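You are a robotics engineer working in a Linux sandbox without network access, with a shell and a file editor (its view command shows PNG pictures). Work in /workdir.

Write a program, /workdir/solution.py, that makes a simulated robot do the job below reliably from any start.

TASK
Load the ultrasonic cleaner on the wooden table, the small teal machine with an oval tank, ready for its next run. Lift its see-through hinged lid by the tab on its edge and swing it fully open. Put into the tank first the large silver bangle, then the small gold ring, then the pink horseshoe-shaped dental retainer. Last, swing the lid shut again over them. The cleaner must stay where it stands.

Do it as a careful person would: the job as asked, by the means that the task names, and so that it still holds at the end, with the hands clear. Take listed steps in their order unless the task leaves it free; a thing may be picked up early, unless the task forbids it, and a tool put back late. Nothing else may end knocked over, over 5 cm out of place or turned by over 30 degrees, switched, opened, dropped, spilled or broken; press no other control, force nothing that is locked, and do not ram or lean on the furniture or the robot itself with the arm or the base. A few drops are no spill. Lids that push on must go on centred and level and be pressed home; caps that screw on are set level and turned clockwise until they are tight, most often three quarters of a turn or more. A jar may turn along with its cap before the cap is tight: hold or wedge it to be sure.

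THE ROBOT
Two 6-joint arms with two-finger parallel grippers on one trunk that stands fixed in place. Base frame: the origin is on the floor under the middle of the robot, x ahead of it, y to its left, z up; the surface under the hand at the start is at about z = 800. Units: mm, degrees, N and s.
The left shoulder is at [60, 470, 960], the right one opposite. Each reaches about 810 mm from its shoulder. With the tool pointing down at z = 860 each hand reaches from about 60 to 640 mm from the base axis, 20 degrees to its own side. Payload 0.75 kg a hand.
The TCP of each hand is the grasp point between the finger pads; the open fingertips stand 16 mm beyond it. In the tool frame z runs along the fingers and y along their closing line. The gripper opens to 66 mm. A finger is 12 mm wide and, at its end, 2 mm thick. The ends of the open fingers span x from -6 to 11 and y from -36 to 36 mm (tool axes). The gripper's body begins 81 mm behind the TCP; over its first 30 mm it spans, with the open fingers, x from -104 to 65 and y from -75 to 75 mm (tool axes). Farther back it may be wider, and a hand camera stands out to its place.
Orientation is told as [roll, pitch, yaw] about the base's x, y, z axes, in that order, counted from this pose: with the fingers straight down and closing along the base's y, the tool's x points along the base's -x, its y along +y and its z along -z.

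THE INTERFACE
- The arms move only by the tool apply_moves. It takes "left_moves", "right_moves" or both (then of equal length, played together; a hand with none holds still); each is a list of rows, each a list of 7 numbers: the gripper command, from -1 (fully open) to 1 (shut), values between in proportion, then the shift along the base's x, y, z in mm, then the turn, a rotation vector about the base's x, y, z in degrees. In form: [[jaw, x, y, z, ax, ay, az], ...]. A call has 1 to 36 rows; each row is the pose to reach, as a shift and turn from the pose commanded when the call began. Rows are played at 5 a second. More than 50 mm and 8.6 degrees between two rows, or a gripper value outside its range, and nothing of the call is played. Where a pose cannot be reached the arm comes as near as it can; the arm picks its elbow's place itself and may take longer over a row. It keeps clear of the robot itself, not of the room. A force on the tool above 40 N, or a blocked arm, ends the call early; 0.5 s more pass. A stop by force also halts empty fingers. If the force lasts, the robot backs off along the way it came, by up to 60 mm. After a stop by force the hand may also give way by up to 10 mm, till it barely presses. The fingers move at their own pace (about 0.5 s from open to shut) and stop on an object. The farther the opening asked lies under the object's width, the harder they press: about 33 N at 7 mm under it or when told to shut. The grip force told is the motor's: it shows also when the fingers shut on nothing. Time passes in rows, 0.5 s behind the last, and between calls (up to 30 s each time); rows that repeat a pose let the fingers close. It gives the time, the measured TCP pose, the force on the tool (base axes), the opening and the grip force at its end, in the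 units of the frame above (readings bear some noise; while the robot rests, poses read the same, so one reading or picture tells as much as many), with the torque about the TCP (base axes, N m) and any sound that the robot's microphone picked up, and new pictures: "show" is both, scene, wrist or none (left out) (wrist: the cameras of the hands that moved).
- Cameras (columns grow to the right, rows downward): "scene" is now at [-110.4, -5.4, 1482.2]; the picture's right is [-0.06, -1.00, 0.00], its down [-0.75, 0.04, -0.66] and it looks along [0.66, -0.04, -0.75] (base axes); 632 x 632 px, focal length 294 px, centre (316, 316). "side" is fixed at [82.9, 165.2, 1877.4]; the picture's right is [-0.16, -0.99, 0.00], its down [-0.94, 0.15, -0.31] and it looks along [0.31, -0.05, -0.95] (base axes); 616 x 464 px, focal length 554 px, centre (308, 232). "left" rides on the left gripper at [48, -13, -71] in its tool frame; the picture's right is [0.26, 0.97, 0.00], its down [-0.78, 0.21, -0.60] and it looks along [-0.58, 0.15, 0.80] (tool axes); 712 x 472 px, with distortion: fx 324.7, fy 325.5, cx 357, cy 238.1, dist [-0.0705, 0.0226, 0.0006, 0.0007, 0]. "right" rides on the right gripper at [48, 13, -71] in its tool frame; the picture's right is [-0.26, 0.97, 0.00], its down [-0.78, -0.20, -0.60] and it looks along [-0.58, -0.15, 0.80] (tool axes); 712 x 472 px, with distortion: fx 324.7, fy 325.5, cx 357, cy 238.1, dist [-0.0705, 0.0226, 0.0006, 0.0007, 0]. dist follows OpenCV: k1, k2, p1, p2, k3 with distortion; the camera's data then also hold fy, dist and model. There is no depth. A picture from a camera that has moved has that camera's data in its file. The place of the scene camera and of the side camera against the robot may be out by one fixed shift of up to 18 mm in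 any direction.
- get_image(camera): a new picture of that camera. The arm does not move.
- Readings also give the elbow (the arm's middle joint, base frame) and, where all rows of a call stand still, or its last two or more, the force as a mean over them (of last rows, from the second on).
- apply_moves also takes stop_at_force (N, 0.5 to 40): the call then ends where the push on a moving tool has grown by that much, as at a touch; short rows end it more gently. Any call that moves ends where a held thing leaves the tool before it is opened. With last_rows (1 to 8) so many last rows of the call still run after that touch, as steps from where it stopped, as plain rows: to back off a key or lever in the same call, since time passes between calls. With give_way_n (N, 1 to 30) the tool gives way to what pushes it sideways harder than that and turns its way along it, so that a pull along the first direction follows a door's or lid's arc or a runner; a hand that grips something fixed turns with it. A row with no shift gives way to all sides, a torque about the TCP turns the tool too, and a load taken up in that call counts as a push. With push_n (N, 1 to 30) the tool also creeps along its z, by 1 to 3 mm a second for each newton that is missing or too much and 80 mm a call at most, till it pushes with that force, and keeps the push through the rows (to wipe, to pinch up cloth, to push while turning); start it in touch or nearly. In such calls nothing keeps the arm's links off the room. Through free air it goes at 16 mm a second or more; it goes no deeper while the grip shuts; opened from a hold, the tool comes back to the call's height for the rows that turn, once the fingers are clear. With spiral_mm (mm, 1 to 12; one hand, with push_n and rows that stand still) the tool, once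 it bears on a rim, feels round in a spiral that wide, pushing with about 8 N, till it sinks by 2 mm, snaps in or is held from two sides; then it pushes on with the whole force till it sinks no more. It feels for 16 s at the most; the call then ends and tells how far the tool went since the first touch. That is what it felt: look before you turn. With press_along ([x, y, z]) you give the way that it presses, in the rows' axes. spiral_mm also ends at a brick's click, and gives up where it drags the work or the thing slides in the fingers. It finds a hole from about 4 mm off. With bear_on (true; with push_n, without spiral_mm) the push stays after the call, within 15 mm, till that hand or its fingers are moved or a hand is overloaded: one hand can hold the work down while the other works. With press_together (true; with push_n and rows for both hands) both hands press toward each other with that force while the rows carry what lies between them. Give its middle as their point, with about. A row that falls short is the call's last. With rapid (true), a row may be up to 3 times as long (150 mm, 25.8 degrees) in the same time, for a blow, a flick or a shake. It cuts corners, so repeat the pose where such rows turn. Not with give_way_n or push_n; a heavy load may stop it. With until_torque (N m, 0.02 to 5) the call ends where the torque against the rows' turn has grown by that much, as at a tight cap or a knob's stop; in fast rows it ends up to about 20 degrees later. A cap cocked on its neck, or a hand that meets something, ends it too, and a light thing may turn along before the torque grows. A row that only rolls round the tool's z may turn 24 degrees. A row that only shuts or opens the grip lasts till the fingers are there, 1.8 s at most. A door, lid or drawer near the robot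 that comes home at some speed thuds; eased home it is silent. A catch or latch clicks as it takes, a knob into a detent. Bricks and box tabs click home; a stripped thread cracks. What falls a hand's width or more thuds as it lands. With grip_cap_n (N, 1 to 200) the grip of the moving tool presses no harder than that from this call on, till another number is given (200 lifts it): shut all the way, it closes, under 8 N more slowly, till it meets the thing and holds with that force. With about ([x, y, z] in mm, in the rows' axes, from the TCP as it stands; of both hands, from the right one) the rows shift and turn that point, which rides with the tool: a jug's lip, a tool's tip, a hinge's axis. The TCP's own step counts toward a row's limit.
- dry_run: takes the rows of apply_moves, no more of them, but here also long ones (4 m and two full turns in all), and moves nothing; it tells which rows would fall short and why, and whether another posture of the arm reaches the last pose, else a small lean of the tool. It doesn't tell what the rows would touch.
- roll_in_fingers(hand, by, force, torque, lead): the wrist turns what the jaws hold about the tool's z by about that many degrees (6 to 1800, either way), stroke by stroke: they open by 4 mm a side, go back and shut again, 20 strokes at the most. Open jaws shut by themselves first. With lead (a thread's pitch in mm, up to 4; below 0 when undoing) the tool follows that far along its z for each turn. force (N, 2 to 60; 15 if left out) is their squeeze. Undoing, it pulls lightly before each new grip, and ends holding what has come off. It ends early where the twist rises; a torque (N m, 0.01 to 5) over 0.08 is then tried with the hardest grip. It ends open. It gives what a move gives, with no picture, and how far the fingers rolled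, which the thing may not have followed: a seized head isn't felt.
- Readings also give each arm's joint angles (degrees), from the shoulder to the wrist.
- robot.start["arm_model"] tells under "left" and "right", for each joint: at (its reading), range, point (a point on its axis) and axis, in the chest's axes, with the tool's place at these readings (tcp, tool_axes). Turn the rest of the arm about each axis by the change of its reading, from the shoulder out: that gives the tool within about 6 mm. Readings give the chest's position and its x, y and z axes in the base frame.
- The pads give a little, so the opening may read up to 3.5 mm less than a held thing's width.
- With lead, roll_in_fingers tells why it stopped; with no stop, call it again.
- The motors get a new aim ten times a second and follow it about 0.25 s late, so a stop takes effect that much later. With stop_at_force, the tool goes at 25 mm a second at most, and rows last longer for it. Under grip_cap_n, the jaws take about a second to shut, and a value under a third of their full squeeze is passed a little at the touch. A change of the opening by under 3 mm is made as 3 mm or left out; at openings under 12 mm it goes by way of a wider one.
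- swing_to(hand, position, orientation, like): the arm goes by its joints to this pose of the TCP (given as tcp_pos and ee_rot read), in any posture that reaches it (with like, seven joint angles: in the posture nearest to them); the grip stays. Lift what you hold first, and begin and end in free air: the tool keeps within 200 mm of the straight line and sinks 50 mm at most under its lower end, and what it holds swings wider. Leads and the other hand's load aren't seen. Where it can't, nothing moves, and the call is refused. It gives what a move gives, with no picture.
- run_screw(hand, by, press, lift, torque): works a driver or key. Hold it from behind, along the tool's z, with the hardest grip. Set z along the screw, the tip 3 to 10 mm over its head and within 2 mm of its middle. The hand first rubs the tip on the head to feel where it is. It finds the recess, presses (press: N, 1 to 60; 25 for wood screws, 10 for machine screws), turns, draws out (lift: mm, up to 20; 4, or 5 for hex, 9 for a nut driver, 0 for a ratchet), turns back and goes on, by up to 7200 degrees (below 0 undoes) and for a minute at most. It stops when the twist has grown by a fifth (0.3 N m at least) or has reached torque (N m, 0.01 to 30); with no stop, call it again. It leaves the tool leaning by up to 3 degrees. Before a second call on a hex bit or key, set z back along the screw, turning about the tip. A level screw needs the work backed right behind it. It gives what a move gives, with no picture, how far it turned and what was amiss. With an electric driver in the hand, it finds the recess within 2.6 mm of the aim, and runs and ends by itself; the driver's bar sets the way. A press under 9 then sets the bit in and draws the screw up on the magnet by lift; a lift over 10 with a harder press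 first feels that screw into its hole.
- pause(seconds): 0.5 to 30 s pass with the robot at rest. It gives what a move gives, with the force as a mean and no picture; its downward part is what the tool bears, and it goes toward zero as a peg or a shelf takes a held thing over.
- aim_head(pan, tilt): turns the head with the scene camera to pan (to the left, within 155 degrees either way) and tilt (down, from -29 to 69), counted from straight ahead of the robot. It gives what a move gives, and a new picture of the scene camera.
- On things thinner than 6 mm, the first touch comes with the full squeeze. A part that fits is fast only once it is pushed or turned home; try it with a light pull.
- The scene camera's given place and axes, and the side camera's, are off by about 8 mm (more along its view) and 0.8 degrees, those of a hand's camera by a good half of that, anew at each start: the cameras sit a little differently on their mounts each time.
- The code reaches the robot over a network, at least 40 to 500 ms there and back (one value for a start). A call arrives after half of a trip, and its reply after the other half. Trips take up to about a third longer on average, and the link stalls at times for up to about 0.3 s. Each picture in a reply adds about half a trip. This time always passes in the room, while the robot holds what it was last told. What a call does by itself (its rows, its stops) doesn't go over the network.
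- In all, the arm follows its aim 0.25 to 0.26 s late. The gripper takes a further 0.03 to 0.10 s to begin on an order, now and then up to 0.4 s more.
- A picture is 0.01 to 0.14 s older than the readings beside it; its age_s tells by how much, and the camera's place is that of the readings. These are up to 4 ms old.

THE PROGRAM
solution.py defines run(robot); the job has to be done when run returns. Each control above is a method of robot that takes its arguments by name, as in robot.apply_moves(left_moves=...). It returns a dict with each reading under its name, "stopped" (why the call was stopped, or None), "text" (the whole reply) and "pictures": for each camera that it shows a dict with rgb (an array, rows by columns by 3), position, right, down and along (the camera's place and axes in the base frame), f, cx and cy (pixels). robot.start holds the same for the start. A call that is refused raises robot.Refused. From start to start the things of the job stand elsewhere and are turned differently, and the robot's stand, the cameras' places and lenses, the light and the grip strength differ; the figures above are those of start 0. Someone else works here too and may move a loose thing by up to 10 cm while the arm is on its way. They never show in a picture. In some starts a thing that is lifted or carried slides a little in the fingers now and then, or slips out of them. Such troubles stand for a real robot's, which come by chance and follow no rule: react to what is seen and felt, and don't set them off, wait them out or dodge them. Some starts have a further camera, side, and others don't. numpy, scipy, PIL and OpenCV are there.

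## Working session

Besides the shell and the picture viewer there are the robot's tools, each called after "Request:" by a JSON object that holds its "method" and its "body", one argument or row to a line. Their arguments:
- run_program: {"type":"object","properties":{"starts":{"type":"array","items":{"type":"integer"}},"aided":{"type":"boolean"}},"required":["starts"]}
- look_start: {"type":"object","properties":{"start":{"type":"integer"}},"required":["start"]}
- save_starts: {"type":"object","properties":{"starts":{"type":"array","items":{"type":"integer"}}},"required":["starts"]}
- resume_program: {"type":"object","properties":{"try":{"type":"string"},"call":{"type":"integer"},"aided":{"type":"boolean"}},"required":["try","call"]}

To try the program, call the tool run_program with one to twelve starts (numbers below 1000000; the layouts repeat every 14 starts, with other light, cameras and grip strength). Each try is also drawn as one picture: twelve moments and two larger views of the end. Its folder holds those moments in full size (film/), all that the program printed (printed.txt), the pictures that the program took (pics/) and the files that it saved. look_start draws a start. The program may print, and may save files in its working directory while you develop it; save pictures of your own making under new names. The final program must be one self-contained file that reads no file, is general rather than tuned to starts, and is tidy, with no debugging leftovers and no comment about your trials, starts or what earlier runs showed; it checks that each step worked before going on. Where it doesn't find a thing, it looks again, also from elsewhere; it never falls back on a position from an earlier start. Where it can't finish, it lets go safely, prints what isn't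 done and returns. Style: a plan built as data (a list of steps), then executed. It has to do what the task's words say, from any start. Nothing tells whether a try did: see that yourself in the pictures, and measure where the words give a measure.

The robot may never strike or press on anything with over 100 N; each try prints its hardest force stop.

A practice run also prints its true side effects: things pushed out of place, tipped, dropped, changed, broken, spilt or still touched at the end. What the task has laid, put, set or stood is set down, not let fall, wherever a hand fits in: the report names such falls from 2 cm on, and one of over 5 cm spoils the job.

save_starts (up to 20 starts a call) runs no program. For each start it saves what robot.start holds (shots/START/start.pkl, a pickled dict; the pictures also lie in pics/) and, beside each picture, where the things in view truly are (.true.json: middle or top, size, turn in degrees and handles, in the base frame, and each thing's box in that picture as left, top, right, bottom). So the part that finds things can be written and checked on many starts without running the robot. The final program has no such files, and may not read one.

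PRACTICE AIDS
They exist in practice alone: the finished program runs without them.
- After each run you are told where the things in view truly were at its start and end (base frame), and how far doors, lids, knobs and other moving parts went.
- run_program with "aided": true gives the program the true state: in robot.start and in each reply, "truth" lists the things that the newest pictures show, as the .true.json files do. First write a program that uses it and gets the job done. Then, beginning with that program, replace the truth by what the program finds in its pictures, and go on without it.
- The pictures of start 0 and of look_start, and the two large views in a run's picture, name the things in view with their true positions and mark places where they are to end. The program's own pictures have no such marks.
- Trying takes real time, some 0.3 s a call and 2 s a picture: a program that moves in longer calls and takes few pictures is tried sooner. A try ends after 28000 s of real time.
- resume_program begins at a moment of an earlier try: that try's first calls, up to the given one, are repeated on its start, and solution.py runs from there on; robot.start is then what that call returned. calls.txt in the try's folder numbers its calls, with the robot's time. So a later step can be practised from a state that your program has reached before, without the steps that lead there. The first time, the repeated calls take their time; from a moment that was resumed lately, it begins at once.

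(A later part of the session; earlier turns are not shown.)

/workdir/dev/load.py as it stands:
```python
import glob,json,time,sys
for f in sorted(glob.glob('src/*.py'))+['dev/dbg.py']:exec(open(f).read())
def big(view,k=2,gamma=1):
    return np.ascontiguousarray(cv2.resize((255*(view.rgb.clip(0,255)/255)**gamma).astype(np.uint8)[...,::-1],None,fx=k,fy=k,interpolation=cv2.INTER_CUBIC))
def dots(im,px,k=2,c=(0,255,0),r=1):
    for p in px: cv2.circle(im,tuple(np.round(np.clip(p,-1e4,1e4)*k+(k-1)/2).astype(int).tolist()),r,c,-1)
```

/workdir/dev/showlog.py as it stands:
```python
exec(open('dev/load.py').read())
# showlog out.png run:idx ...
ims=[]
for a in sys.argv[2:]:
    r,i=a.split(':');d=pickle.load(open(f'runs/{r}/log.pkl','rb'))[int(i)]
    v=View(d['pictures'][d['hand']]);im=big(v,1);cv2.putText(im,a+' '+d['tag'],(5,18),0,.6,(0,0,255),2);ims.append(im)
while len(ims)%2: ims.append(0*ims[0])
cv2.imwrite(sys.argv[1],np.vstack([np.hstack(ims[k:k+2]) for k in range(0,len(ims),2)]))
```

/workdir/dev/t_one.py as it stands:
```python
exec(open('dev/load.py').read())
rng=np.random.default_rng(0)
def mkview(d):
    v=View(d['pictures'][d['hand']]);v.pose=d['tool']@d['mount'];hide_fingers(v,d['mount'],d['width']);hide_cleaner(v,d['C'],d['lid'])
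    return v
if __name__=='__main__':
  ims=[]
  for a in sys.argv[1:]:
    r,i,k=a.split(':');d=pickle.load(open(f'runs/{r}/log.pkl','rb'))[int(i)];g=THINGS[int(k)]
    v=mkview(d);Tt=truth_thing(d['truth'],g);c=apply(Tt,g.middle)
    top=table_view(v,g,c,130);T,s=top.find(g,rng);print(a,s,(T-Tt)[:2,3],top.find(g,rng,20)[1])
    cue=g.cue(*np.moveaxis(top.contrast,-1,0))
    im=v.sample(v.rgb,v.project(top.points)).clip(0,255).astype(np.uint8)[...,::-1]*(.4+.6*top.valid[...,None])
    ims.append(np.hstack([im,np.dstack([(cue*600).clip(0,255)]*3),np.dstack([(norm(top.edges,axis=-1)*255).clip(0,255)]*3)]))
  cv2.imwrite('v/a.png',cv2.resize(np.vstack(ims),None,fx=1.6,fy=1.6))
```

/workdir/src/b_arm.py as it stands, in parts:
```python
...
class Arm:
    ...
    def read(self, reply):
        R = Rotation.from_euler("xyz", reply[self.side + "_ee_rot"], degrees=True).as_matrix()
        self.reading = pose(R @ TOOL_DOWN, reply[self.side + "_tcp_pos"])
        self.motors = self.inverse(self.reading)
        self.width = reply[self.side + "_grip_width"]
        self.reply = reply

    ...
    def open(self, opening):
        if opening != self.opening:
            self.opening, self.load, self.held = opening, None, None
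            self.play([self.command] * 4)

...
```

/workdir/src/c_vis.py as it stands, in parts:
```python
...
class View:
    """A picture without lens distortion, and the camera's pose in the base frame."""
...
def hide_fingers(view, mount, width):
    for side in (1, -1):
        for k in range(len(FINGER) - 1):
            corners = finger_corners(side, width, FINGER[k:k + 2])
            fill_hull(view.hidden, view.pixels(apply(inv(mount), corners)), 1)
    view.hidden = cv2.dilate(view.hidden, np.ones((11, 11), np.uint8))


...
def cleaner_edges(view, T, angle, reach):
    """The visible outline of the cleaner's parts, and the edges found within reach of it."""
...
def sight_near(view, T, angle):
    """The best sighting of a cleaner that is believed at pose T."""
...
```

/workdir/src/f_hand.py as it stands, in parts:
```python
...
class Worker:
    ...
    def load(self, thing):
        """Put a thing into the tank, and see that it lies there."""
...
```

Request:
{"method": "run_program", "body": {
  "starts": [8,1,3,4,5,7],
  "aided": true
}}

```text
start 8: the program ran to its end; ended at 805 s after 317 calls; force stops 3, the hardest at 42 N; side effects: ultrasonic plug tipped; gold ring on the floor; ultrasonic was pushed out of place; ultrasonic plug was pushed out of place; picture: runs/014_start8/film.png
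truly, at the start (base frame, mm): ultrasonic cleaner lid middle [473.0, 20.0, 914.0], turned to -0.0 degrees (shut 0.0, open 100.0); silver bangle middle [493.0, -149.0, 803.0], turned -139.0 degrees; ultrasonic cleaner middle [486.0, 19.0, 855.0], turned 88.0 degrees; gold ring middle [584.0, -231.0, 802.0], turned 45.0 degrees; dental retainer middle [367.0, 203.0, 805.0], turned -9.0 degrees; ultrasonic cleaner cord middle [367.0, 50.0, 824.0]; ultrasonic cleaner plug middle [389.0, 132.0, 821.0], turned 0.0 degrees; ultrasonic start button middle [553.0, 62.0, 859.0], slid to -0.0 (shut 0.0, open 4.0)
truly, at the end (base frame, mm): ultrasonic cleaner lid middle [366.0, 18.0, 938.0], turned to 21.0 degrees (shut 0.0, open 100.0); silver bangle middle [367.0, 5.0, 863.0], turned -115.0 degrees; ultrasonic cleaner middle [381.0, 28.0, 855.0], turned 123.0 degrees; gold ring middle [244.0, -284.0, 2.0], turned -49.0 degrees; dental retainer middle [367.0, 203.0, 805.0], turned -9.0 degrees
truly, parts that move: ultrasonic cleaner lid turns from 0 (shut) to 100 (open) degrees: -0 at the start, -0 to 100 on the way, 21 at the end; ultrasonic start button slides from 0 (shut) to 4 (open) mm: -0 at the start, -0 to -0 on the way, -0 at the end
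Trouble: the cleaner and its lid were not seen clearly
   STOP stopped in row 10 (right hand): the force on the tool passed its limit at 40 N (the readings are from after the stop); the
Trouble: the silver bangle did not get down into the tank
Trouble: the cleaner did not look as expected
   STOP stopped in row 6 (right hand): the force on the tool passed its limit at 40 N (the readings are from after the stop); the 
Trouble: the right hand did not get to its place
   STOP stopped in row 5 (right hand): the force on the tool passed its limit at 42 N (the readings are from after the stop); the 
Trouble: the right arm was stopped on its way
   STOP stopped in row 8 (right hand): the held thing left the tool; the commanded pose is now the measured one time_s: 379.8 left
Trouble: the right arm was stopped on its way
the gold ring slipped out of the fingers
Trouble: the cleaner and its lid were not seen clearly
Trouble: the cleaner and its lid were not seen clearly
   STOP stopped in row 4 (right hand): the held thing left the tool; the commanded pose is now the measured one time_s: 560.6 left
Trouble: the right arm was stopped on its way
the gold ring slipped out of the fingers
   STOP stopped in row 7 (right hand): the held thing left the tool; the commanded pose is now the measured one time_s: 629.6 left
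Trouble: the right arm was stopped on its way
the gold ring slipped out of the fingers
Trouble: the gold ring was not found
Not done: put the gold ring into the tank; put the dental retainer into the tank; swing the lid shut; take the hands clear

start 1: the program ran to its end; ended at 396 s after 159 calls; force stops 0; side effects: none; picture: runs/014_start1/film.png
truly, at the start (base frame, mm): ultrasonic cleaner lid middle [511.0, -34.0, 914.0], turned to -0.0 degrees (shut 0.0, open 100.0); silver bangle middle [311.0, -177.0, 803.0], turned 178.0 degrees; ultrasonic cleaner middle [498.0, -34.0, 855.0], turned -90.0 degrees; gold ring middle [373.0, -177.0, 802.0], turned 90.0 degrees; dental retainer middle [347.0, 196.0, 805.0], turned -60.0 degrees; ultrasonic start button middle [433.0, -79.0, 859.0], slid to -0.0 (shut 0.0, open 4.0)
truly, at the end (base frame, mm): ultrasonic cleaner lid middle [509.0, -31.0, 914.0], turned to -0.0 degrees (shut 0.0, open 100.0); silver bangle middle [512.0, -1.0, 863.0], turned -163.0 degrees; ultrasonic cleaner middle [496.0, -32.0, 855.0], turned -86.0 degrees; gold ring middle [517.0, 4.0, 862.0], turned -147.0 degrees; dental retainer middle [522.0, -66.0, 865.0], turned -7.0 degrees
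truly, parts that move: ultrasonic cleaner lid turns from 0 (shut) to 100 (open) degrees: -0 at the start, -0 to 99.1 on the way, -0 at the end; ultrasonic start button slides from 0 (shut) to 4 (open) mm: -0 at the start, -0 to -0 on the way, -0 at the end

start 3: the program ran to its end; ended at 377 s after 157 calls; force stops 0; side effects: none; picture: runs/014_start3/film.png
truly, at the start (base frame, mm): ultrasonic cleaner lid middle [508.0, 1.0, 914.0], turned to -0.0 degrees (shut 0.0, open 100.0); silver bangle middle [302.0, -181.0, 803.0], turned -11.0 degrees; ultrasonic cleaner middle [501.0, 12.0, 855.0], turned -147.0 degrees; gold ring middle [431.0, -200.0, 802.0], turned -127.0 degrees; dental retainer middle [314.0, 211.0, 805.0], turned 135.0 degrees; ultrasonic start button middle [428.0, 42.0, 859.0], slid to -0.0 (shut 0.0, open 4.0); ultrasonic cleaner cord middle [590.0, -106.0, 814.0]
truly, at the end (base frame, mm): ultrasonic cleaner lid middle [508.0, 1.0, 914.0], turned to -0.0 degrees (shut 0.0, open 100.0); silver bangle middle [492.0, -13.0, 863.0], turned 131.0 degrees; ultrasonic cleaner middle [501.0, 11.0, 855.0], turned -147.0 degrees; gold ring middle [492.0, -1.0, 862.0], turned 13.0 degrees; dental retainer middle [549.0, 19.0, 865.0], turned -158.0 degrees
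truly, parts that move: ultrasonic cleaner lid turns from 0 (shut) to 100 (open) degrees: -0 at the start, -0 to 99.4 on the way, -0 at the end; ultrasonic start button slides from 0 (shut) to 4 (open) mm: -0 at the start, -0 to -0 on the way, -0 at the end

start 4: the program ran to its end; ended at 406 s after 162 calls; force stops 0; side effects: none; picture: runs/014_start4/film.png
truly, at the start (base frame, mm): ultrasonic cleaner lid middle [358.0, 85.0, 914.0], turned to -0.0 degrees (shut 0.0, open 100.0); silver bangle middle [333.0, -158.0, 803.0], turned -134.0 degrees; ultrasonic cleaner middle [369.0, 79.0, 855.0], turned 63.0 degrees; gold ring middle [548.0, -36.0, 802.0], turned -82.0 degrees; dental retainer middle [405.0, 299.0, 805.0], turned -29.0 degrees; ultrasonic cleaner plug middle [298.0, 222.0, 821.0], turned 0.0 degrees; ultrasonic cleaner cord middle [275.0, 145.0, 822.0]; ultrasonic start button middle [448.0, 90.0, 859.0], slid to -0.0 (shut 0.0, open 4.0)
truly, at the end (base frame, mm): ultrasonic cleaner lid middle [355.0, 86.0, 914.0], turned to 0.1 degrees (shut 0.0, open 100.0); silver bangle middle [359.0, 115.0, 863.0], turned 110.0 degrees; ultrasonic cleaner middle [367.0, 80.0, 855.0], turned 62.0 degrees; gold ring middle [364.0, 114.0, 862.0], turned -13.0 degrees; dental retainer middle [353.0, 58.0, 865.0], turned -172.0 degrees; ultrasonic cleaner plug middle [298.0, 222.0, 821.0], turned -1.0 degrees
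truly, parts that move: ultrasonic cleaner lid turns from 0 (shut) to 100 (open) degrees: -0 at the start, -0 to 99.7 on the way, 0.1 at the end; ultrasonic start button slides from 0 (shut) to 4 (open) mm: -0 at the start, -0 to -0 on the way, -0 at the end
Trouble: the cleaner and its lid were not seen clearly

start 5: the program ran to its end; ended at 358 s after 155 calls; force stops 0; side effects: none; picture: runs/014_start5/film.png
truly, at the start (base frame, mm): ultrasonic cleaner lid middle [430.0, -8.0, 915.0], turned to -0.0 degrees (shut 0.0, open 100.0); silver bangle middle [426.0, -211.0, 803.0], turned -58.0 degrees; ultrasonic cleaner middle [431.0, -21.0, 856.0], turned 4.0 degrees; gold ring middle [509.0, -165.0, 802.0], turned -107.0 degrees; dental retainer middle [524.0, 224.0, 805.0], turned -74.0 degrees; ultrasonic start button middle [480.0, -83.0, 860.0], slid to -0.0 (shut 0.0, open 4.0); ultrasonic cleaner cord middle [557.0, 4.0, 804.0]
truly, at the end (base frame, mm): ultrasonic cleaner lid middle [433.0, -9.0, 915.0], turned to 0.0 degrees (shut 0.0, open 100.0); silver bangle middle [462.0, 0.0, 864.0], turned 63.0 degrees; ultrasonic cleaner middle [434.0, -22.0, 856.0], turned 2.0 degrees; gold ring middle [465.0, 4.0, 863.0], turned -103.0 degrees; dental retainer middle [405.0, -20.0, 866.0], turned -117.0 degrees
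truly, parts that move: ultrasonic cleaner lid turns from 0 (shut) to 100 (open) degrees: -0 at the start, -0 to 99.2 on the way, 0 at the end; ultrasonic start button slides from 0 (shut) to 4 (open) mm: -0 at the start, -0 to -0 on the way, -0 at the end

start 7: the program ran to its end; ended at 315 s after 155 calls; force stops 0; side effects: none; picture: runs/014_start7/film.png
truly, at the start (base frame, mm): ultrasonic cleaner lid middle [463.0, 47.0, 914.0], turned to -0.0 degrees (shut 0.0, open 100.0); silver bangle middle [462.0, -159.0, 803.0], turned 78.0 degrees; ultrasonic cleaner middle [455.0, 57.0, 855.0], turned -141.0 degrees; gold ring middle [616.0, -234.0, 802.0], turned -66.0 degrees; dental retainer middle [522.0, 263.0, 805.0], turned -81.0 degrees; ultrasonic start button middle [379.0, 79.0, 859.0], slid to -0.0 (shut 0.0, open 4.0)
truly, at the end (base frame, mm): ultrasonic cleaner lid middle [463.0, 48.0, 914.0], turned to -0.0 degrees (shut 0.0, open 100.0); silver bangle middle [452.0, 29.0, 863.0], turned -130.0 degrees; ultrasonic cleaner middle [454.0, 58.0, 855.0], turned -141.0 degrees; gold ring middle [454.0, 29.0, 862.0], turned -76.0 degrees; dental retainer middle [505.0, 65.0, 865.0], turned -152.0 degrees
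truly, parts that move: ultrasonic cleaner lid turns from 0 (shut) to 100 (open) degrees: -0 at the start, -0 to 100 on the way, -0 at the end; ultrasonic start button slides from 0 (shut) to 4 (open) mm: -0 at the start, -0 to -0 on the way, -0 at the end
Trouble: the silver bangle did not get down into the tank
```

```bash
cd /workdir; cut -c1-190 runs/014_start8/trace.txt | grep -v ANYHOW | head -130
```

```text
  mount 0.98 [-0.5  0.6  5.1]
  #0 search left share 0.81 n 284 clear 1 lid -0.1 [501.3  19.1 798.9] [-0.7 -4.1 88.1] (-0.0, [486.0, 19.0, 855.0], 88.0, 0)
  #1 near left share 0.84 n 251 clear 1 lid -0.1 [-1.6  1.5  0.6] [-0.6  0.  -0.4] (-0.0, [486.0, 19.0, 855.0], 88.0, 0)
  #2 near left share 0.87 n 321 clear 1 lid 0.1 [-2.3  1.8  3.2] [-0.1  0.2 -0.8] (-0.0, [486.0, 19.0, 855.0], 88.0, 0)
  inspected: lid 0.0 +- 0.0 [482.1  13.  799.9] 87.1
  #2 find silver bangle reach 340 score 0.73 at [ 502.3 -145.3  800. ] yaw 0 ('err', array([9.3, 3.7]))
  #2 find gold ring reach 340 score 0.72 at [ 590.4 -226.   800. ] yaw 0 ('err', array([6.4, 5. ]))
  #2 find dental retainer reach 340 score 0.44 at [374.9 183.1 800. ] yaw -11 ('err', array([10.3, -5. ]))
Done: find the cleaner
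t=36 stroke left 0->100 [-32.2 -58.4   1.    5.4] cost 95
  #3 near left share 0.75 n 237 clear 1 lid -1.2 [-0.1  3.1 -0.2] [-0.2 -0.3 -0.4] (-0.0, [486.0, 19.0, 855.0], 88.0, 0)
  #4 near left share 0.82 n 274 clear 1 lid -2.3 [-0.7  0.6 -0. ] [-0.6 -0.6  0. ] (-0.0, [486.0, 19.0, 855.0], 88.0, 0)
  grip 31.7
  carried to 100.0 width 31.5 pinch [ -0.4 -57.2 113.8] miss [ 3.5 -0.2 -0.5]
  #5 near left share 0.64 n 243 clear 0 lid 102.0 [-3.6  6.6 -3.5] [0.6 0.  2.4] (100.0, [476.0, 16.0, 855.0], 89.0, 0)
  #5 search left share 0.64 n 245 clear 0 lid 101.9 [468.8   8.9 796.4] [ 1.2 -0.2 89.6] (100.0, [476.0, 16.0, 855.0], 89.0, 0)
  #6 near left share 0.69 n 233 clear 0 lid 95.2 [-1.3  8.  -2.8] [ 0.2 -0.3  1.8] (100.0, [476.0, 16.0, 855.0], 89.0, 0)
  inspected: lid 100.0 +- 0.4 [476.3  12.9 800.1] 88.2
Done: swing the lid fully open
  mount 0.93 [ 0.3 -1.4 -9.5]
  #7 near right share 0.63 n 199 clear 0 lid 102.5 [-2.9 -5.2 -9.3] [-0.7  0.2 -0.1] (100.0, [476.0, 16.0, 855.0], 89.0, 0)
  #7 search right share 0.60 n 214 clear 0 lid 100.9 [482.2   9.5 792. ] [-0.2  1.4 86.5] (100.0, [476.0, 16.0, 855.0], 89.0, 0)
  #8 near right share 0.62 n 239 clear 0 lid 101.2 [ 0.4 -7.7 -2.9] [-0.5  0.8 -1.3] (100.0, [476.0, 16.0, 855.0], 89.0, 0)
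  #8 search right share 0.68 n 259 clear 0 lid 101.2 [484.3  12.7 797.5] [-0.8  0.5 86.3] (100.0, [476.0, 16.0, 855.0], 89.0, 0)
  #9 near right share 0.63 n 212 clear 0 lid 102.4 [-1.8 -4.5 -5.6] [ 0.7  1.7 -0.3] (100.0, [476.0, 16.0, 855.0], 89.0, 0)
  #9 search right share 0.65 n 208 clear 0 lid 101.3 [480.5  10.2 794.5] [-0.6  1.8 87.3] (100.0, [476.0, 16.0, 855.0], 89.0, 0)
  #10 near right share 0.76 n 303 clear 1 lid 101.8 [ 1.4 -2.8 -7.2] [ 0.6  1.5 -0.8] (100.0, [476.0, 16.0, 855.0], 89.0, 0)
  #11 near right share 0.71 n 213 clear 0 lid 101.5 [ 0.1  0.6 -2.6] [0.3 0.8 0.6] (100.0, [476.0, 16.0, 855.0], 89.0, 0)
  #11 search right share 0.71 n 213 clear 0 lid 101.6 [478.7  15.3 798.3] [-0.1  0.4 89. ] (100.0, [476.0, 16.0, 855.0], 89.0, 0)
Trouble: the cleaner and its lid were not seen clearly
  #12 near right share 0.64 n 235 clear 0 lid 100.1 [-2.  -2.8  1. ] [-0.4  1.3 -2. ] (100.0, [476.0, 16.0, 855.0], 89.0, 0)
  #12 search right share 0.62 n 228 clear 0 lid 99.7 [483.5  19.2 796.9] [-2.8  0.3 86.2] (100.0, [476.0, 16.0, 855.0], 89.0, 0)
  #13 near right share 0.79 n 256 clear 0 lid 101.1 [-1.6 -1.3 -1.8] [-0.1  0.5  0.1] (100.0, [476.0, 16.0, 855.0], 89.0, 0)
  #13 search right share 0.80 n 257 clear 0 lid 101.2 [480.5  13.6 799.1] [-0.3 -0.  88.5] (100.0, [476.0, 16.0, 855.0], 89.0, 0)
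  #14 near right share 0.67 n 276 clear 0 lid 101.0 [ 0.6 -2.6  1.9] [-0.   0.5 -0.6] (100.0, [476.0, 16.0, 855.0], 89.0, 0)
  #15 near right share 0.74 n 245 clear 1 lid -3.1 [-1.5  0.6  1.1] [0.5 0.9 0.1] (100.0, [476.0, 16.0, 855.0], 89.0, 0)
  inspected: lid 0.0 +- 0.5 [480.6  17.4 800.7] 88.8
  #16 find silver bangle reach 200 score 0.67 at [ 498.8 -148.1  800. ] yaw 0 ('err', array([5.8, 0.9]))
t=198 pick silver bangle right tilt 7 cost 3 + 221 dark 100
  #17 find silver bangle reach 130 score 0.71 at [ 496.6 -148.3  800. ] yaw 0 ('err', array([3.6, 0.7]))
  #18 find silver bangle reach 60 score 0.55 at [ 497.8 -149.7  800. ] yaw 0 ('err', array([ 4.8, -0.7]))
  touched [ 0.  -0.5  0.2]
  #19 find silver bangle reach 60 score 0.48 at [ 497.  -150.8  800. ] yaw 0 ('err', array([ 4. , -1.8]))
  grip 7.4
t=228 set [-26.5  20.1  69.8] width 7.4
  #20 near right share 0.90 n 132 clear 1 lid -1.9 [ 0.   0.2 -2.9] [-0.6  0.5 -0.2] (100.0, [476.0, 16.0, 855.0], 89.0, 0)
  #21 near right share 0.90 n 92 clear 1 lid -0.3 [ 0.1 -0.4  1.2] [-0.2  0.8 -0.4] (100.0, [476.0, 16.0, 855.0], 89.0, 0)
   STOP stopped in row 10 (right hand): the force on the tool passed its limit at 40 N (the readings are from after the stop); the commanded pose is now the measured one time_s: 247.7 left_t
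   reach left inf [ -1.8  -5.3 -41.3]
Trouble: the silver bangle did not get down into the tank
t=252 set [-23.7  21.8  73.2] width 7.4
  #22 near right share 0.65 n 124 clear 0 lid -1.8 [ 0.  -2.  -0.3] [-0.7  1.1 -0.4] (97.3, [476.0, 16.0, 855.0], 89.0, 0)
  #23 near right share 0.50 n 135 clear 0 lid -3.4 [-0.  -0.   1.9] [-0.3  0.6 -0.3] (97.3, [476.0, 16.0, 855.0], 89.0, 0)
  #24 near right share 0.74 n 161 clear 1 lid -3.4 [ 1.6 -1.7  4.2] [ 0.5 -0.5  0. ] (97.3, [476.0, 16.0, 855.0], 89.0, 0)
  inspected: lid 0.0 +- 0.4 [480.8  17.9 799.7] 89.1
Trouble: the cleaner did not look as expected
t=280 set [-15.1  24.4  73. ] width 7.4
  #25 near right share 0.60 n 138 clear 0 lid -1.3 [-0.9  1.1  0.2] [-0.3  0.7 -0.3] (97.3, [476.0, 16.0, 855.0], 89.0, 0)
  #26 near right share 0.55 n 159 clear 0 lid -7.6 [-0.6  0.6  4.2] [-0.1 -0.3 -0.1] (97.6, [476.0, 16.0, 855.0], 89.0, 0)
  release width 7.4
  #27 near right share 0.55 n 121 clear 0 lid -2.8 [-1.1 -0.3 -4.2] [-0.2  0.   0.1] (100.0, [476.0, 16.0, 855.0], 89.0, 0)
  #27 find silver bangle reach 95 score 0.80 at [454.6   5.5 859.8] yaw 89 ('err', array([1.6, 1.5]))
Done: put the silver bangle into the tank
  #28 find gold ring reach 200 score 0.68 at [ 586.3 -227.6  800. ] yaw 0 ('err', array([2.3, 3.4]))
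t=309 pick gold ring right tilt 2 cost 3 + 268 dark 0
  #29 find gold ring reach 130 score 0.93 at [ 585.1 -228.6  800. ] yaw 0 ('err', array([1.1, 2.4]))
  #30 find gold ring reach 60 score 0.91 at [ 585.2 -229.6  800. ] yaw 0 ('err', array([1.2, 1.4]))
  touched [ 0.2 -0.6  0.5]
  #31 find gold ring reach 60 score 0.89 at [ 586.  -230.8  800. ] yaw 0 ('err', array([2. , 0.2]))
  grip 22.1
t=337 set [-7.6 18.8 71.5] width 22.1
  #32 near right share 0.66 n 134 clear 0 lid -3.0 [ 1.5 -1.2  0.9] [ 0.3 -0.7 -0.3] (100.0, [476.0, 16.0, 855.0], 89.0, 0)
   STOP stopped in row 6 (right hand): the force on the tool passed its limit at 40 N (the readings are from after the stop); the commanded pose is now the measured one time_s: 349.8 left_tc
   reach left inf [ -0.   -2.3 -41.9]
Trouble: the right hand did not get to its place
t=351 set [-47.1 -10.8  69.8] width 21.6
   STOP stopped in row 5 (right hand): the force on the tool passed its limit at 42 N (the readings are from after the stop); the commanded pose is now the measured one time_s: 356.8 left_tc
Trouble: the right arm was stopped on its way
t=358 set [-21.3  11.6  72.2] width 21.6
  #33 near right share 0.17 n 32 clear 0 lid -0.1 [55.2  7.  13.5] [  4.  -19.7  -2. ] (44.9, [386.0, 32.0, 855.0], 127.0, 0)
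  #34 near right share 0.18 n 47 clear 0 lid -0.2 [-18.5  54.6 -23.9] [12.6  5.7  3.8] (44.9, [386.0, 32.0, 855.0], 127.0, 0)
  #34 search right share 0.57 n 120 clear 0 lid -0.9 [385.5  23.5 804.8] [  4.7  -8.8 127.5] (44.9, [386.0, 32.0, 855.0], 127.0, 0)
   STOP stopped in row 8 (right hand): the held thing left the tool; the commanded pose is now the measured one time_s: 379.8 left_tcp_pos: [312.0, 479.4, 1166.4] left_ee_rot: [3.0, -6.7, -0
Trouble: the right arm was stopped on its way
the gold ring slipped out of the fingers
  #35 find gold ring reach 200 score 0.90 at [ 483.2 -154.4  800. ] yaw 0 ('err', array([-1.8,  1.6]))
t=389 pick gold ring right tilt 10 cost 8 + 253 dark 206
  #36 find gold ring reach 130 score 0.93 at [ 486.2 -155.6  800. ] yaw 0 ('err', array([1.2, 0.4]))
  #37 find gold ring reach 60 score 0.91 at [ 487.2 -157.2  800. ] yaw 0 ('err', array([ 2.2, -1.2]))
  touched [0.6 0.6 0.3]
  #38 find gold ring reach 60 score 0.90 at [ 487.3 -157.2  800. ] yaw 0 ('err', array([ 2.3, -1.2]))
  grip 22.3
t=418 set [-26.5  23.7  71.5] width 22.1
  #39 near right share 0.12 n 16 clear 0 lid 1.6 [-0.9 -2.4  2.4] [ 0.1 -0.3  0. ] (46.9, [386.0, 32.0, 855.0], 127.0, 0)
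  #40 near right share 0.20 n 54 clear 0 lid -1.6 [ -1.5  67.8 -26.5] [12.8  4.   5.5] (47.4, [386.0, 32.0, 855.0], 127.0, 0)
  #40 search right share 0.39 n 97 clear 0 lid -0.8 [391.1  20.4 796.6] [ 10.5  -8.1 126.9] (47.4, [386.0, 32.0, 855.0], 127.0, 0)
  #41 near right share 0.14 n 40 clear 0 lid -2.0 [ -7.5  60.8 -16.8] [11.4 -3.6  8. ] (47.4, [386.0, 32.0, 855.0], 127.0, 0)
  #41 search right share 0.47 n 128 clear 0 lid 1.2 [384.2  26.  800.7] [  3.9  -6.6 126.7] (47.4, [386.0, 32.0, 855.0], 127.0, 0)
  #42 near right share 0.11 n 31 clear 0 lid -0.1 [  4.2  59.  -19.6] [16.9  0.5 -3.9] (47.4, [386.0, 32.0, 855.0], 127.0, 0)
  #42 search right share 0.44 n 125 clear 0 lid 3.4 [381.6  31.5 806.7] [  4.3  -2.4 127.6] (47.4, [386.0, 32.0, 855.0], 127.0, 0)
  #43 near right share 0.12 n 31 clear 0 lid 2.6 [ 36.  -23.5  31.5] [-9.5 -7.8 -6.5] (47.4, [386.0, 32.0, 855.0], 127.0, 0)
  #43 search right share 0.55 n 96 clear 0 lid 4.0 [396.7  30.3 822.5] [ 16.2   5.9 128.6] (47.4, [386.0, 32.0, 855.0], 127.0, 0)
Trouble: the cleaner and its lid were not seen clearly
t=479 set [-26.5  23.7  71.5] width 22.1
  #44 near right share 0.13 n 18 clear 0 lid 1.4 [-0.2 -0.6  2.4] [ 0.  -0.2 -0.1] (44.4, [385.0, 31.0, 857.0], 127.0, 1)
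  #45 near right share 0.09 n 19 clear 0 lid 0.6 [-17.1  50.3 -39.9] [12.4 -1.9  1.8] (44.7, [385.0, 29.0, 855.0], 126.0, 0)
  #45 search right share 0.28 n 79 clear 0 lid -1.4 [393.8  20.  795.5] [  1.1  -8.2 118.7] (44.7, [385.0, 29.0, 855.0], 126.0, 0)
  #46 near right share 0.17 n 49 clear 0 lid -0.8 [-20.9  58.8  -2.5] [10.9 -3.1 15.2] (44.7, [385.0, 29.0, 855.0], 126.0, 0)
  #46 search right share 0.65 n 203 clear 0 lid -2.3 [385.2  30.5 800.2] [  3.    0.  125.7] (44.7, [385.0, 29.0, 855.0], 126.0, 0)
  #47 near right share 0.09 n 25 clear 0 lid -0.9 [-11.3  55.5 -38. ] [8.8 0.9 0.1] (44.7, [385.0, 29.0, 855.0], 126.0, 0)
  #47 search right share 0.36 n 94 clear 0 lid 2.3 [379.9  34.  806.3] [  1.5  -1.4 122.8] (44.7, [385.0, 29.0, 855.0], 126.0, 0)
  #48 near right share 0.17 n 38 clear 0 lid -0.1 [-32.8  56.9  -2.8] [9.9 2.9 5.8] (44.7, [385.0, 29.0, 855.0], 126.0, 0)
  #48 search right share 0.56 n 59 clear 0 lid 0.2 [383.5  27.9 804.2] [  3.8  -3.9 125.6] (44.7, [385.0, 29.0, 855.0], 126.0, 0)
Trouble: the cleaner and its lid were not seen clearly
t=527 set [-12.4  26.4  69. ] width 22.1
  #49 near right share 0.17 n 27 clear 0 lid 0.5 [  9.1 -39.1   2.5] [-17.9  -4.5   7.7] (27.5, [382.0, 34.0, 862.0], 125.0, 5)
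  #50 near right share 0.13 n 33 clear 0 lid -0.0 [ -5.5  68.1 -20.2] [13.  -2.6 -3.9] (25.2, [381.0, 28.0, 855.0], 123.0, 0)
  #50 search right share 0.30 n 101 clear 0 lid -8.3 [395.6  21.9 800.8] [  4.5  -1.3 114.5] (25.2, [381.0, 28.0, 855.0], 123.0, 0)
  #51 near right share 0.10 n 21 clear 0 lid -0.6 [ 9.3 65.4 -5.8] [ 9.5 -0.1 -0.7] (25.2, [381.0, 28.0, 855.0], 123.0, 0)
  #51 search right share 0.64 n 104 clear 0 lid 3.7 [378.9  24.7 806.8] [  2.5  -0.8 122.6] (25.2, [381.0, 28.0, 855.0], 123.0, 0)
   STOP stopped in row 4 (right hand): the held thing left the tool; the commanded pose is now the measured one time_s: 560.6 left_tcp_pos: [312.0, 479.4, 1166.4] left_ee_rot: [3.0, -6.7, -0
Trouble: the right arm was stopped on its way
the gold ring slipped out of the fingers
  #52 find gold ring reach 200 score 0.20 at [246.1 -19.7 800. ] yaw 0 ('err', array([-56.9, 156.3]))
  #52 find gold ring reach 340 score 0.73 at [ 317.3 -172.2  800. ] yaw 0 ('err', array([14.3,  3.8]))
  #53 find gold ring reach 200 score 0.92 at [ 301.7 -174.2  800. ] yaw 0 ('err', array([-1.3,  1.8]))
t=587 pick gold ring right tilt 12 cost 9 + 251 dark 568
  #54 find gold ring reach 130 score 0.83 at [ 303.3 -174.4  800. ] yaw 0 ('err', array([0.3, 1.6]))
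  #55 find gold ring reach 60 score 0.80 at [ 304.2 -176.2  800. ] yaw 0 ('err', array([ 1.2, -0.2]))
  touched [-0.6 -0.6  0.2]
```

```bash
cd /workdir; cut -c1-190 runs/014_start8/trace.txt | grep -v ANYHOW | sed -n 131,145p; cat > dev/ovl.py <<'EOF'
__name__='x'
exec(open('dev/t_one.py').read())
# ovl out.png run:idx[:lid] ... draws the fitted outline
ims=[]
for a in sys.argv[2:]:
    r,i,*k=a.split(':');d=pickle.load(open(f'runs/{r}/log.pkl','rb'))[int(i)]
    v=View(d['pictures'][d['hand']]);v.pose=d['tool']@d['mount'];hide_fingers(v,d['mount'],d['width'])
    s=sight_near(v,d['C'],float(k[0]) if k else d['lid']);im=big(v,1)
    e=cleaner_edges(v,s.pose,s.angle,3)
    if e is not None:
        place,part,edge,normal,w,shift=e
        for p,n,sh,ww in zip(edge,normal,shift,w): cv2.circle(im,tuple(np.round(p-n*sh).astype(int).tolist()),1,(0,255,0) if ww>.15 and abs(sh)<1.2 else (0,0,255),-1)
    cv2.putText(im,a+' %.2f lid %.0f'%(s.share,s.angle),(5,18),0,.6,(0,0,255),2);ims.append(im)
while len(ims)%2: ims.append(0*ims[0])
cv2.imwrite(sys.argv[1],np.vstack([np.hstack(ims[k:k+2]) for k in range(0,len(ims),2)]))
EOF
python3 dev/ovl.py v/a.png 014_start8:{5,7,9,12,15} 014_start8:15:0
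```

```text
  #56 find gold ring reach 60 score 0.78 at [ 305.2 -176.1  800. ] yaw 0 ('err', array([ 2.2, -0.1]))
  grip 21.9
t=622 set [-39.8  28.   71. ] width 21.6
   STOP stopped in row 7 (right hand): the held thing left the tool; the commanded pose is now the measured one time_s: 629.6 left_tcp_pos: [312.0, 479.4, 1166.4] left_ee_rot: [3.0, -6.7, -0
Trouble: the right arm was stopped on its way
the gold ring slipped out of the fingers
  #57 find gold ring reach 200 score 0.34 at [281.8 -46.4 800. ] yaw 0 ('err', array([ 37.8, 237.6]))
  #57 find gold ring reach 340 score 0.26 at [ 258.3 -156.4  800. ] yaw 0 ('err', array([ 14.3, 127.6]))
  #58 find gold ring reach 200 score 0.38 at [257.6 -10.4 800. ] yaw 0 ('err', array([ 13.6, 273.6]))
  #59 near left share 0.14 n 32 clear 0 lid 1.8 [-11.8  72.2  -8.9] [10.7 -0.6  0.5] (21.0, [381.0, 28.0, 855.0], 123.0, 0)
  #59 find gold ring reach 95 score 0.19 at [456.8 -19.1 858.8] yaw 89 ('err', array([212.8, 264.9]))
  #60 near left share 0.09 n 30 clear 0 lid 0.4 [-1.1 -1.   0.1] [-0.3  0.9  0.6] (21.0, [381.0, 28.0, 855.0], 123.0, 0)
  #60 find gold ring reach 95 score 0.06 at [455.8  83.6 859.3] yaw 89 ('err', array([211.8, 367.6]))
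  #61 find gold ring reach 200 score 0.22 at [252.  -13.5 800. ] yaw 0 ('err', array([  8. , 270.5]))
  #62 find gold ring reach 200 score 0.12 at [266.4  -9.6 800. ] yaw 0 ('err', array([ 22.4, 274.4]))
```

View /workdir/v/a.png

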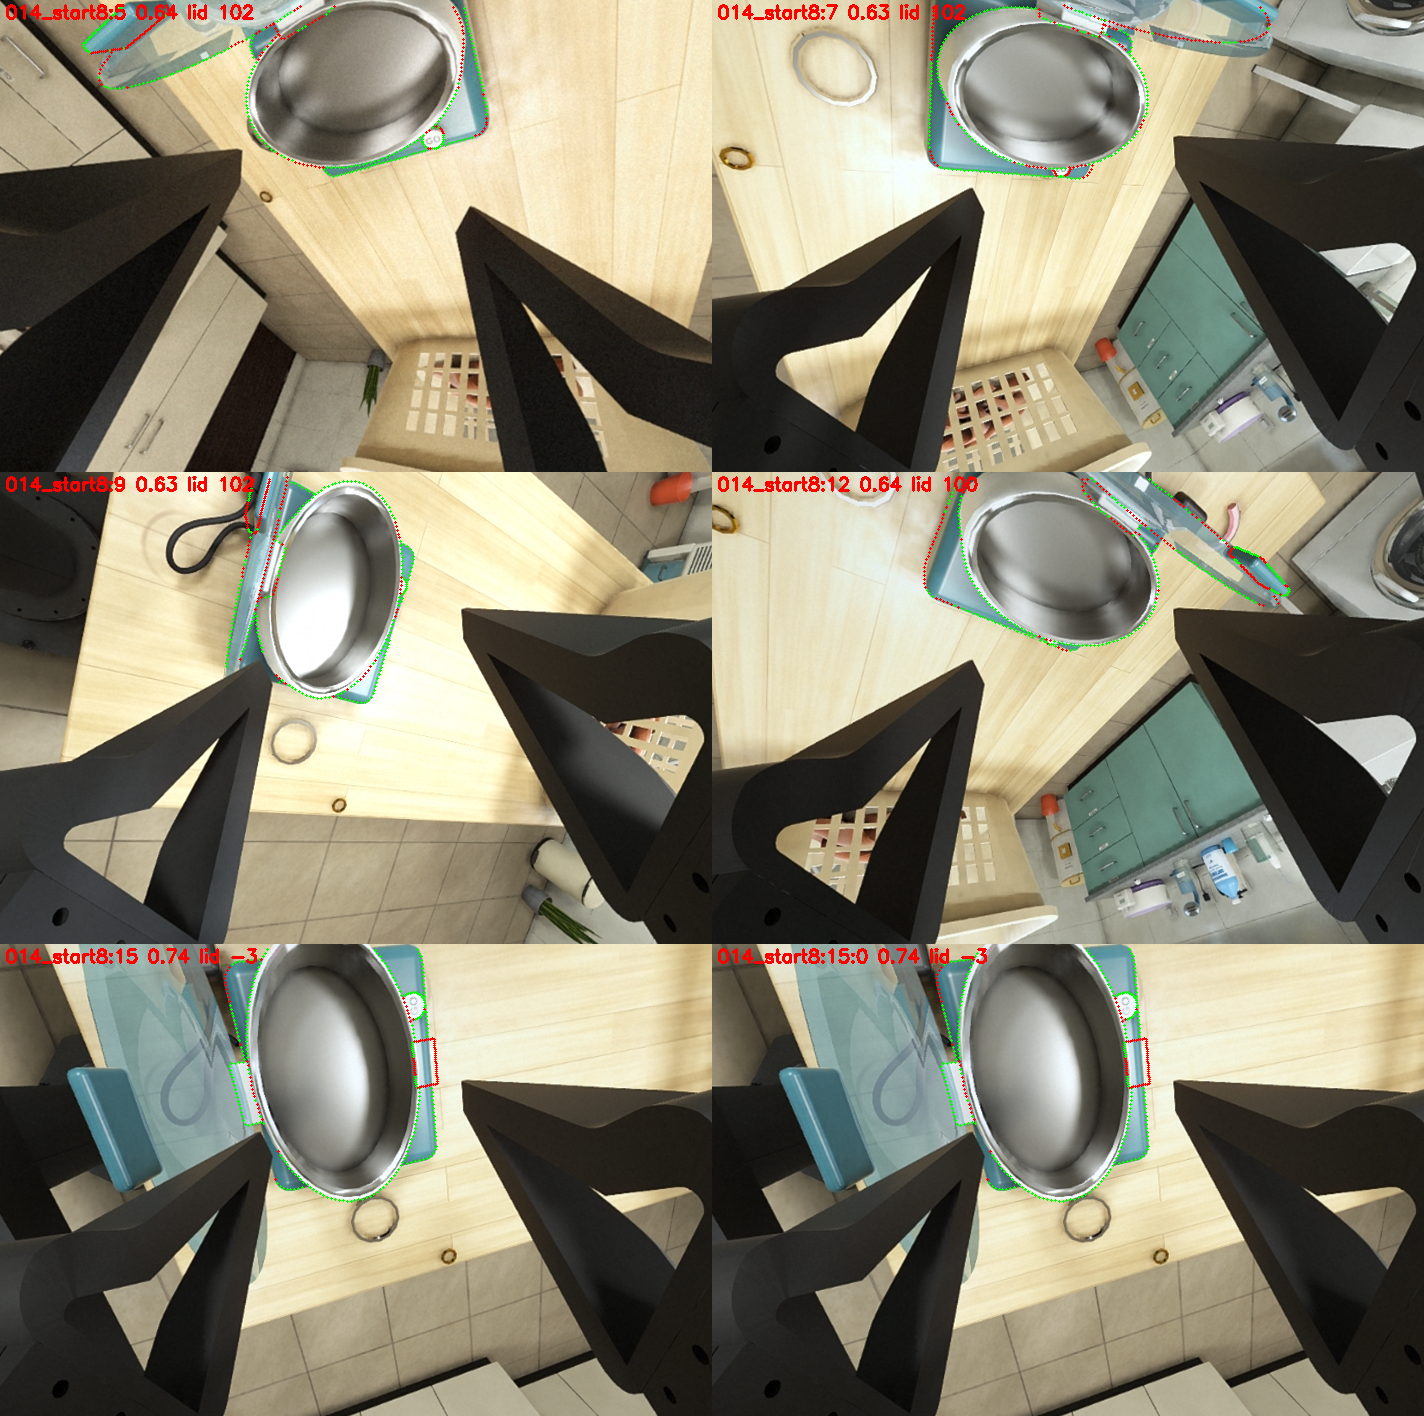

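```bash
cd /workdir; for r in 014_start{1,3,4,5,7}; do echo == $r; grep -E "pick|grip|set |release|carried|stroke|reach left|Trouble" runs/$r/trace.txt | cut -c1-120 | tr '\n' ';' | sed 's/t=/\nt=/g; s/  */ /g'; echo; done; python3 dev/showlog.py v/a.png 014_start8:{31,32,38,39,49,56}
```

```text
== 014_start1

t=36 stroke right 0->100 [51.5 65.2 -0.7 1.4] cost 48; grip 31.7; carried to 100.0 width 31.5 pinch [ 0.5 -52.8 114.2] miss [-0. -1.6 2.2];
t=101 pick silver bangle right tilt 14 cost 6 + 34 dark 136; grip 6.6;
t=139 set [-30.1 14.2 68.2] width 6.6; release width 6.6;
t=168 pick gold ring right tilt 0 cost 0 + 44 dark 268; grip 22.2;
t=197 set [-31.1 20.8 67.9] width 22.0; release width 22.0;
t=252 pick dental retainer left tilt 19 cost 8 + 58 dark 74; grip 11.0;
t=286 set [31.4 26.7 68.5] width 10.8; release width 10.6;
t=318 stroke right 100->0 [64.9 64.9 -0. 1.9] cost 45; grip 31.5; carried to 0.0 width 31.7 pinch [ 1. -53.6 115.2] miss [ 2.6 -2.2 0.9];
== 014_start3

t=36 stroke left 0->100 [38.4 62.8 -0.8 -0. ] cost 43; grip 31.7; carried to 100.0 width 31.5 pinch [ -0.1 -51.8 115.1] miss [-1.2 1.3 -1.6];
t=127 pick silver bangle right tilt 13 cost 5 + 51 dark 115; grip 6.7;
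t=160 set [25.8 15.9 71.2] width 6.7; release width 6.3;
t=195 pick gold ring right tilt 7 cost 5 + 69 dark 32; grip 21.7;
t=221 set [15.7 4.6 69.9] width 21.7; reach left 5.8 [0.9 0.1 5.8]; release width 21.7;
t=266 pick dental retainer left tilt 15 cost 6 + 53 dark 175; grip 10.8;
t=296 set [-41.5 20.7 72.7] width 10.6; release width 10.6;
t=317 stroke left 100->0 [64.8 39.8 1. 0.1] cost 46; grip 31.7; carried to 0.0 width 31.7 pinch [ 0.8 -53.7 114.4] miss [-0.4 -0.5 0.2];
== 014_start4

t=27 stroke left 0->100 [ -4.5 -55.2 -0.7 0.1] cost 10; grip 31.6; carried to 100.0 width 31.6 pinch [ -0.3 -54.5 113.4] miss [ 0.6 -0.9 0.1];Trouble: the cleaner and its lid were not seen clearly;
t=154 pick silver bangle right tilt 19 cost 8 + 34 dark 205; grip 7.0;
t=184 set [26.4 22.4 66.1] width 6.7; release width 6.7;
t=214 pick gold ring right tilt 25 cost 20 + 49 dark 0; grip 21.5;
t=246 set [29. 22.2 67.2] width 21.5; release width 21.5;
t=282 pick dental retainer left tilt 1 cost 0 + 28 dark 606; grip 10.1;
t=315 set [-27.9 1.6 68.1] width 10.1; release width 10.1;
t=338 stroke left 100->0 [-64.6 -5. 0.6 -0. ] cost 14; grip 31.3; carried to 0.2 width 31.3 pinch [ -0.2 -53.2 112.5] miss [-1. -0.3 -0. ];
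== 014_start5

t=36 stroke right 0->100 [54. 57.6 -0.3 -0.4] cost 31; grip 31.6; carried to 100.0 width 31.6 pinch [ 1.1 -52.5 114.8] miss [ 0.4 -1.3 -2.5];
t=87 pick silver bangle right tilt 9 cost 3 + 15 dark 62; grip 6.4;
t=114 set [28.7 20. 64. ] width 6.4; release width 6.4;
t=148 pick gold ring right tilt 1 cost 1 + 45 dark 198; grip 22.4;
t=174 set [31. 23.6 68.2] width 22.2; release width 22.2;
t=246 pick dental retainer left tilt 5 cost 2 + 41 dark 103; grip 10.6;
t=271 set [-27.6 6. 71. ] width 10.6; release width 10.6;
t=290 stroke right 100->0 [56.6 56.8 -0.6 0. ] cost 29; grip 31.6; carried to 0.0 width 31.6 pinch [ 0.8 -54.8 115.2] miss [-0.6 0.8 0.4];
== 014_start7

t=31 stroke left 0->100 [ 3.8 47.8 0.5 0.5] cost 35; grip 31.6; carried to 100.0 width 31.6 pinch [ 0.5 -50.3 118.5] miss [ 0.4 2.9 -7.1];
t=95 pick silver bangle right tilt 4 cost 2 + 60 dark 192; grip 6.2;
t=120 set [37.8 17.1 71.4] width 6.2; reach left 14.9 [ -2. -3.5 -14.4];Trouble: the silver bangle did not get down into the tank;
t=142 set [23.6 21.8 73.7] width 6.2; release width 6.2;
t=164 pick gold ring right tilt 10 cost 10 + 76 dark 88; grip 21.4;
t=185 set [18.6 23.8 67.9] width 21.4; release width 21.4;
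t=223 pick dental retainer left tilt 15 cost 6 + 37 dark 47; grip 10.5;
t=249 set [-42.6 24. 69. ] width 10.5; release width 10.5;
t=267 stroke left 100->0 [48. 31. 1. -0.1] cost 29; grip 31.6; carried to 0.0 width 31.6 pinch [ 0. -54. 115.6] miss [1.1 0.6 1.9];
```

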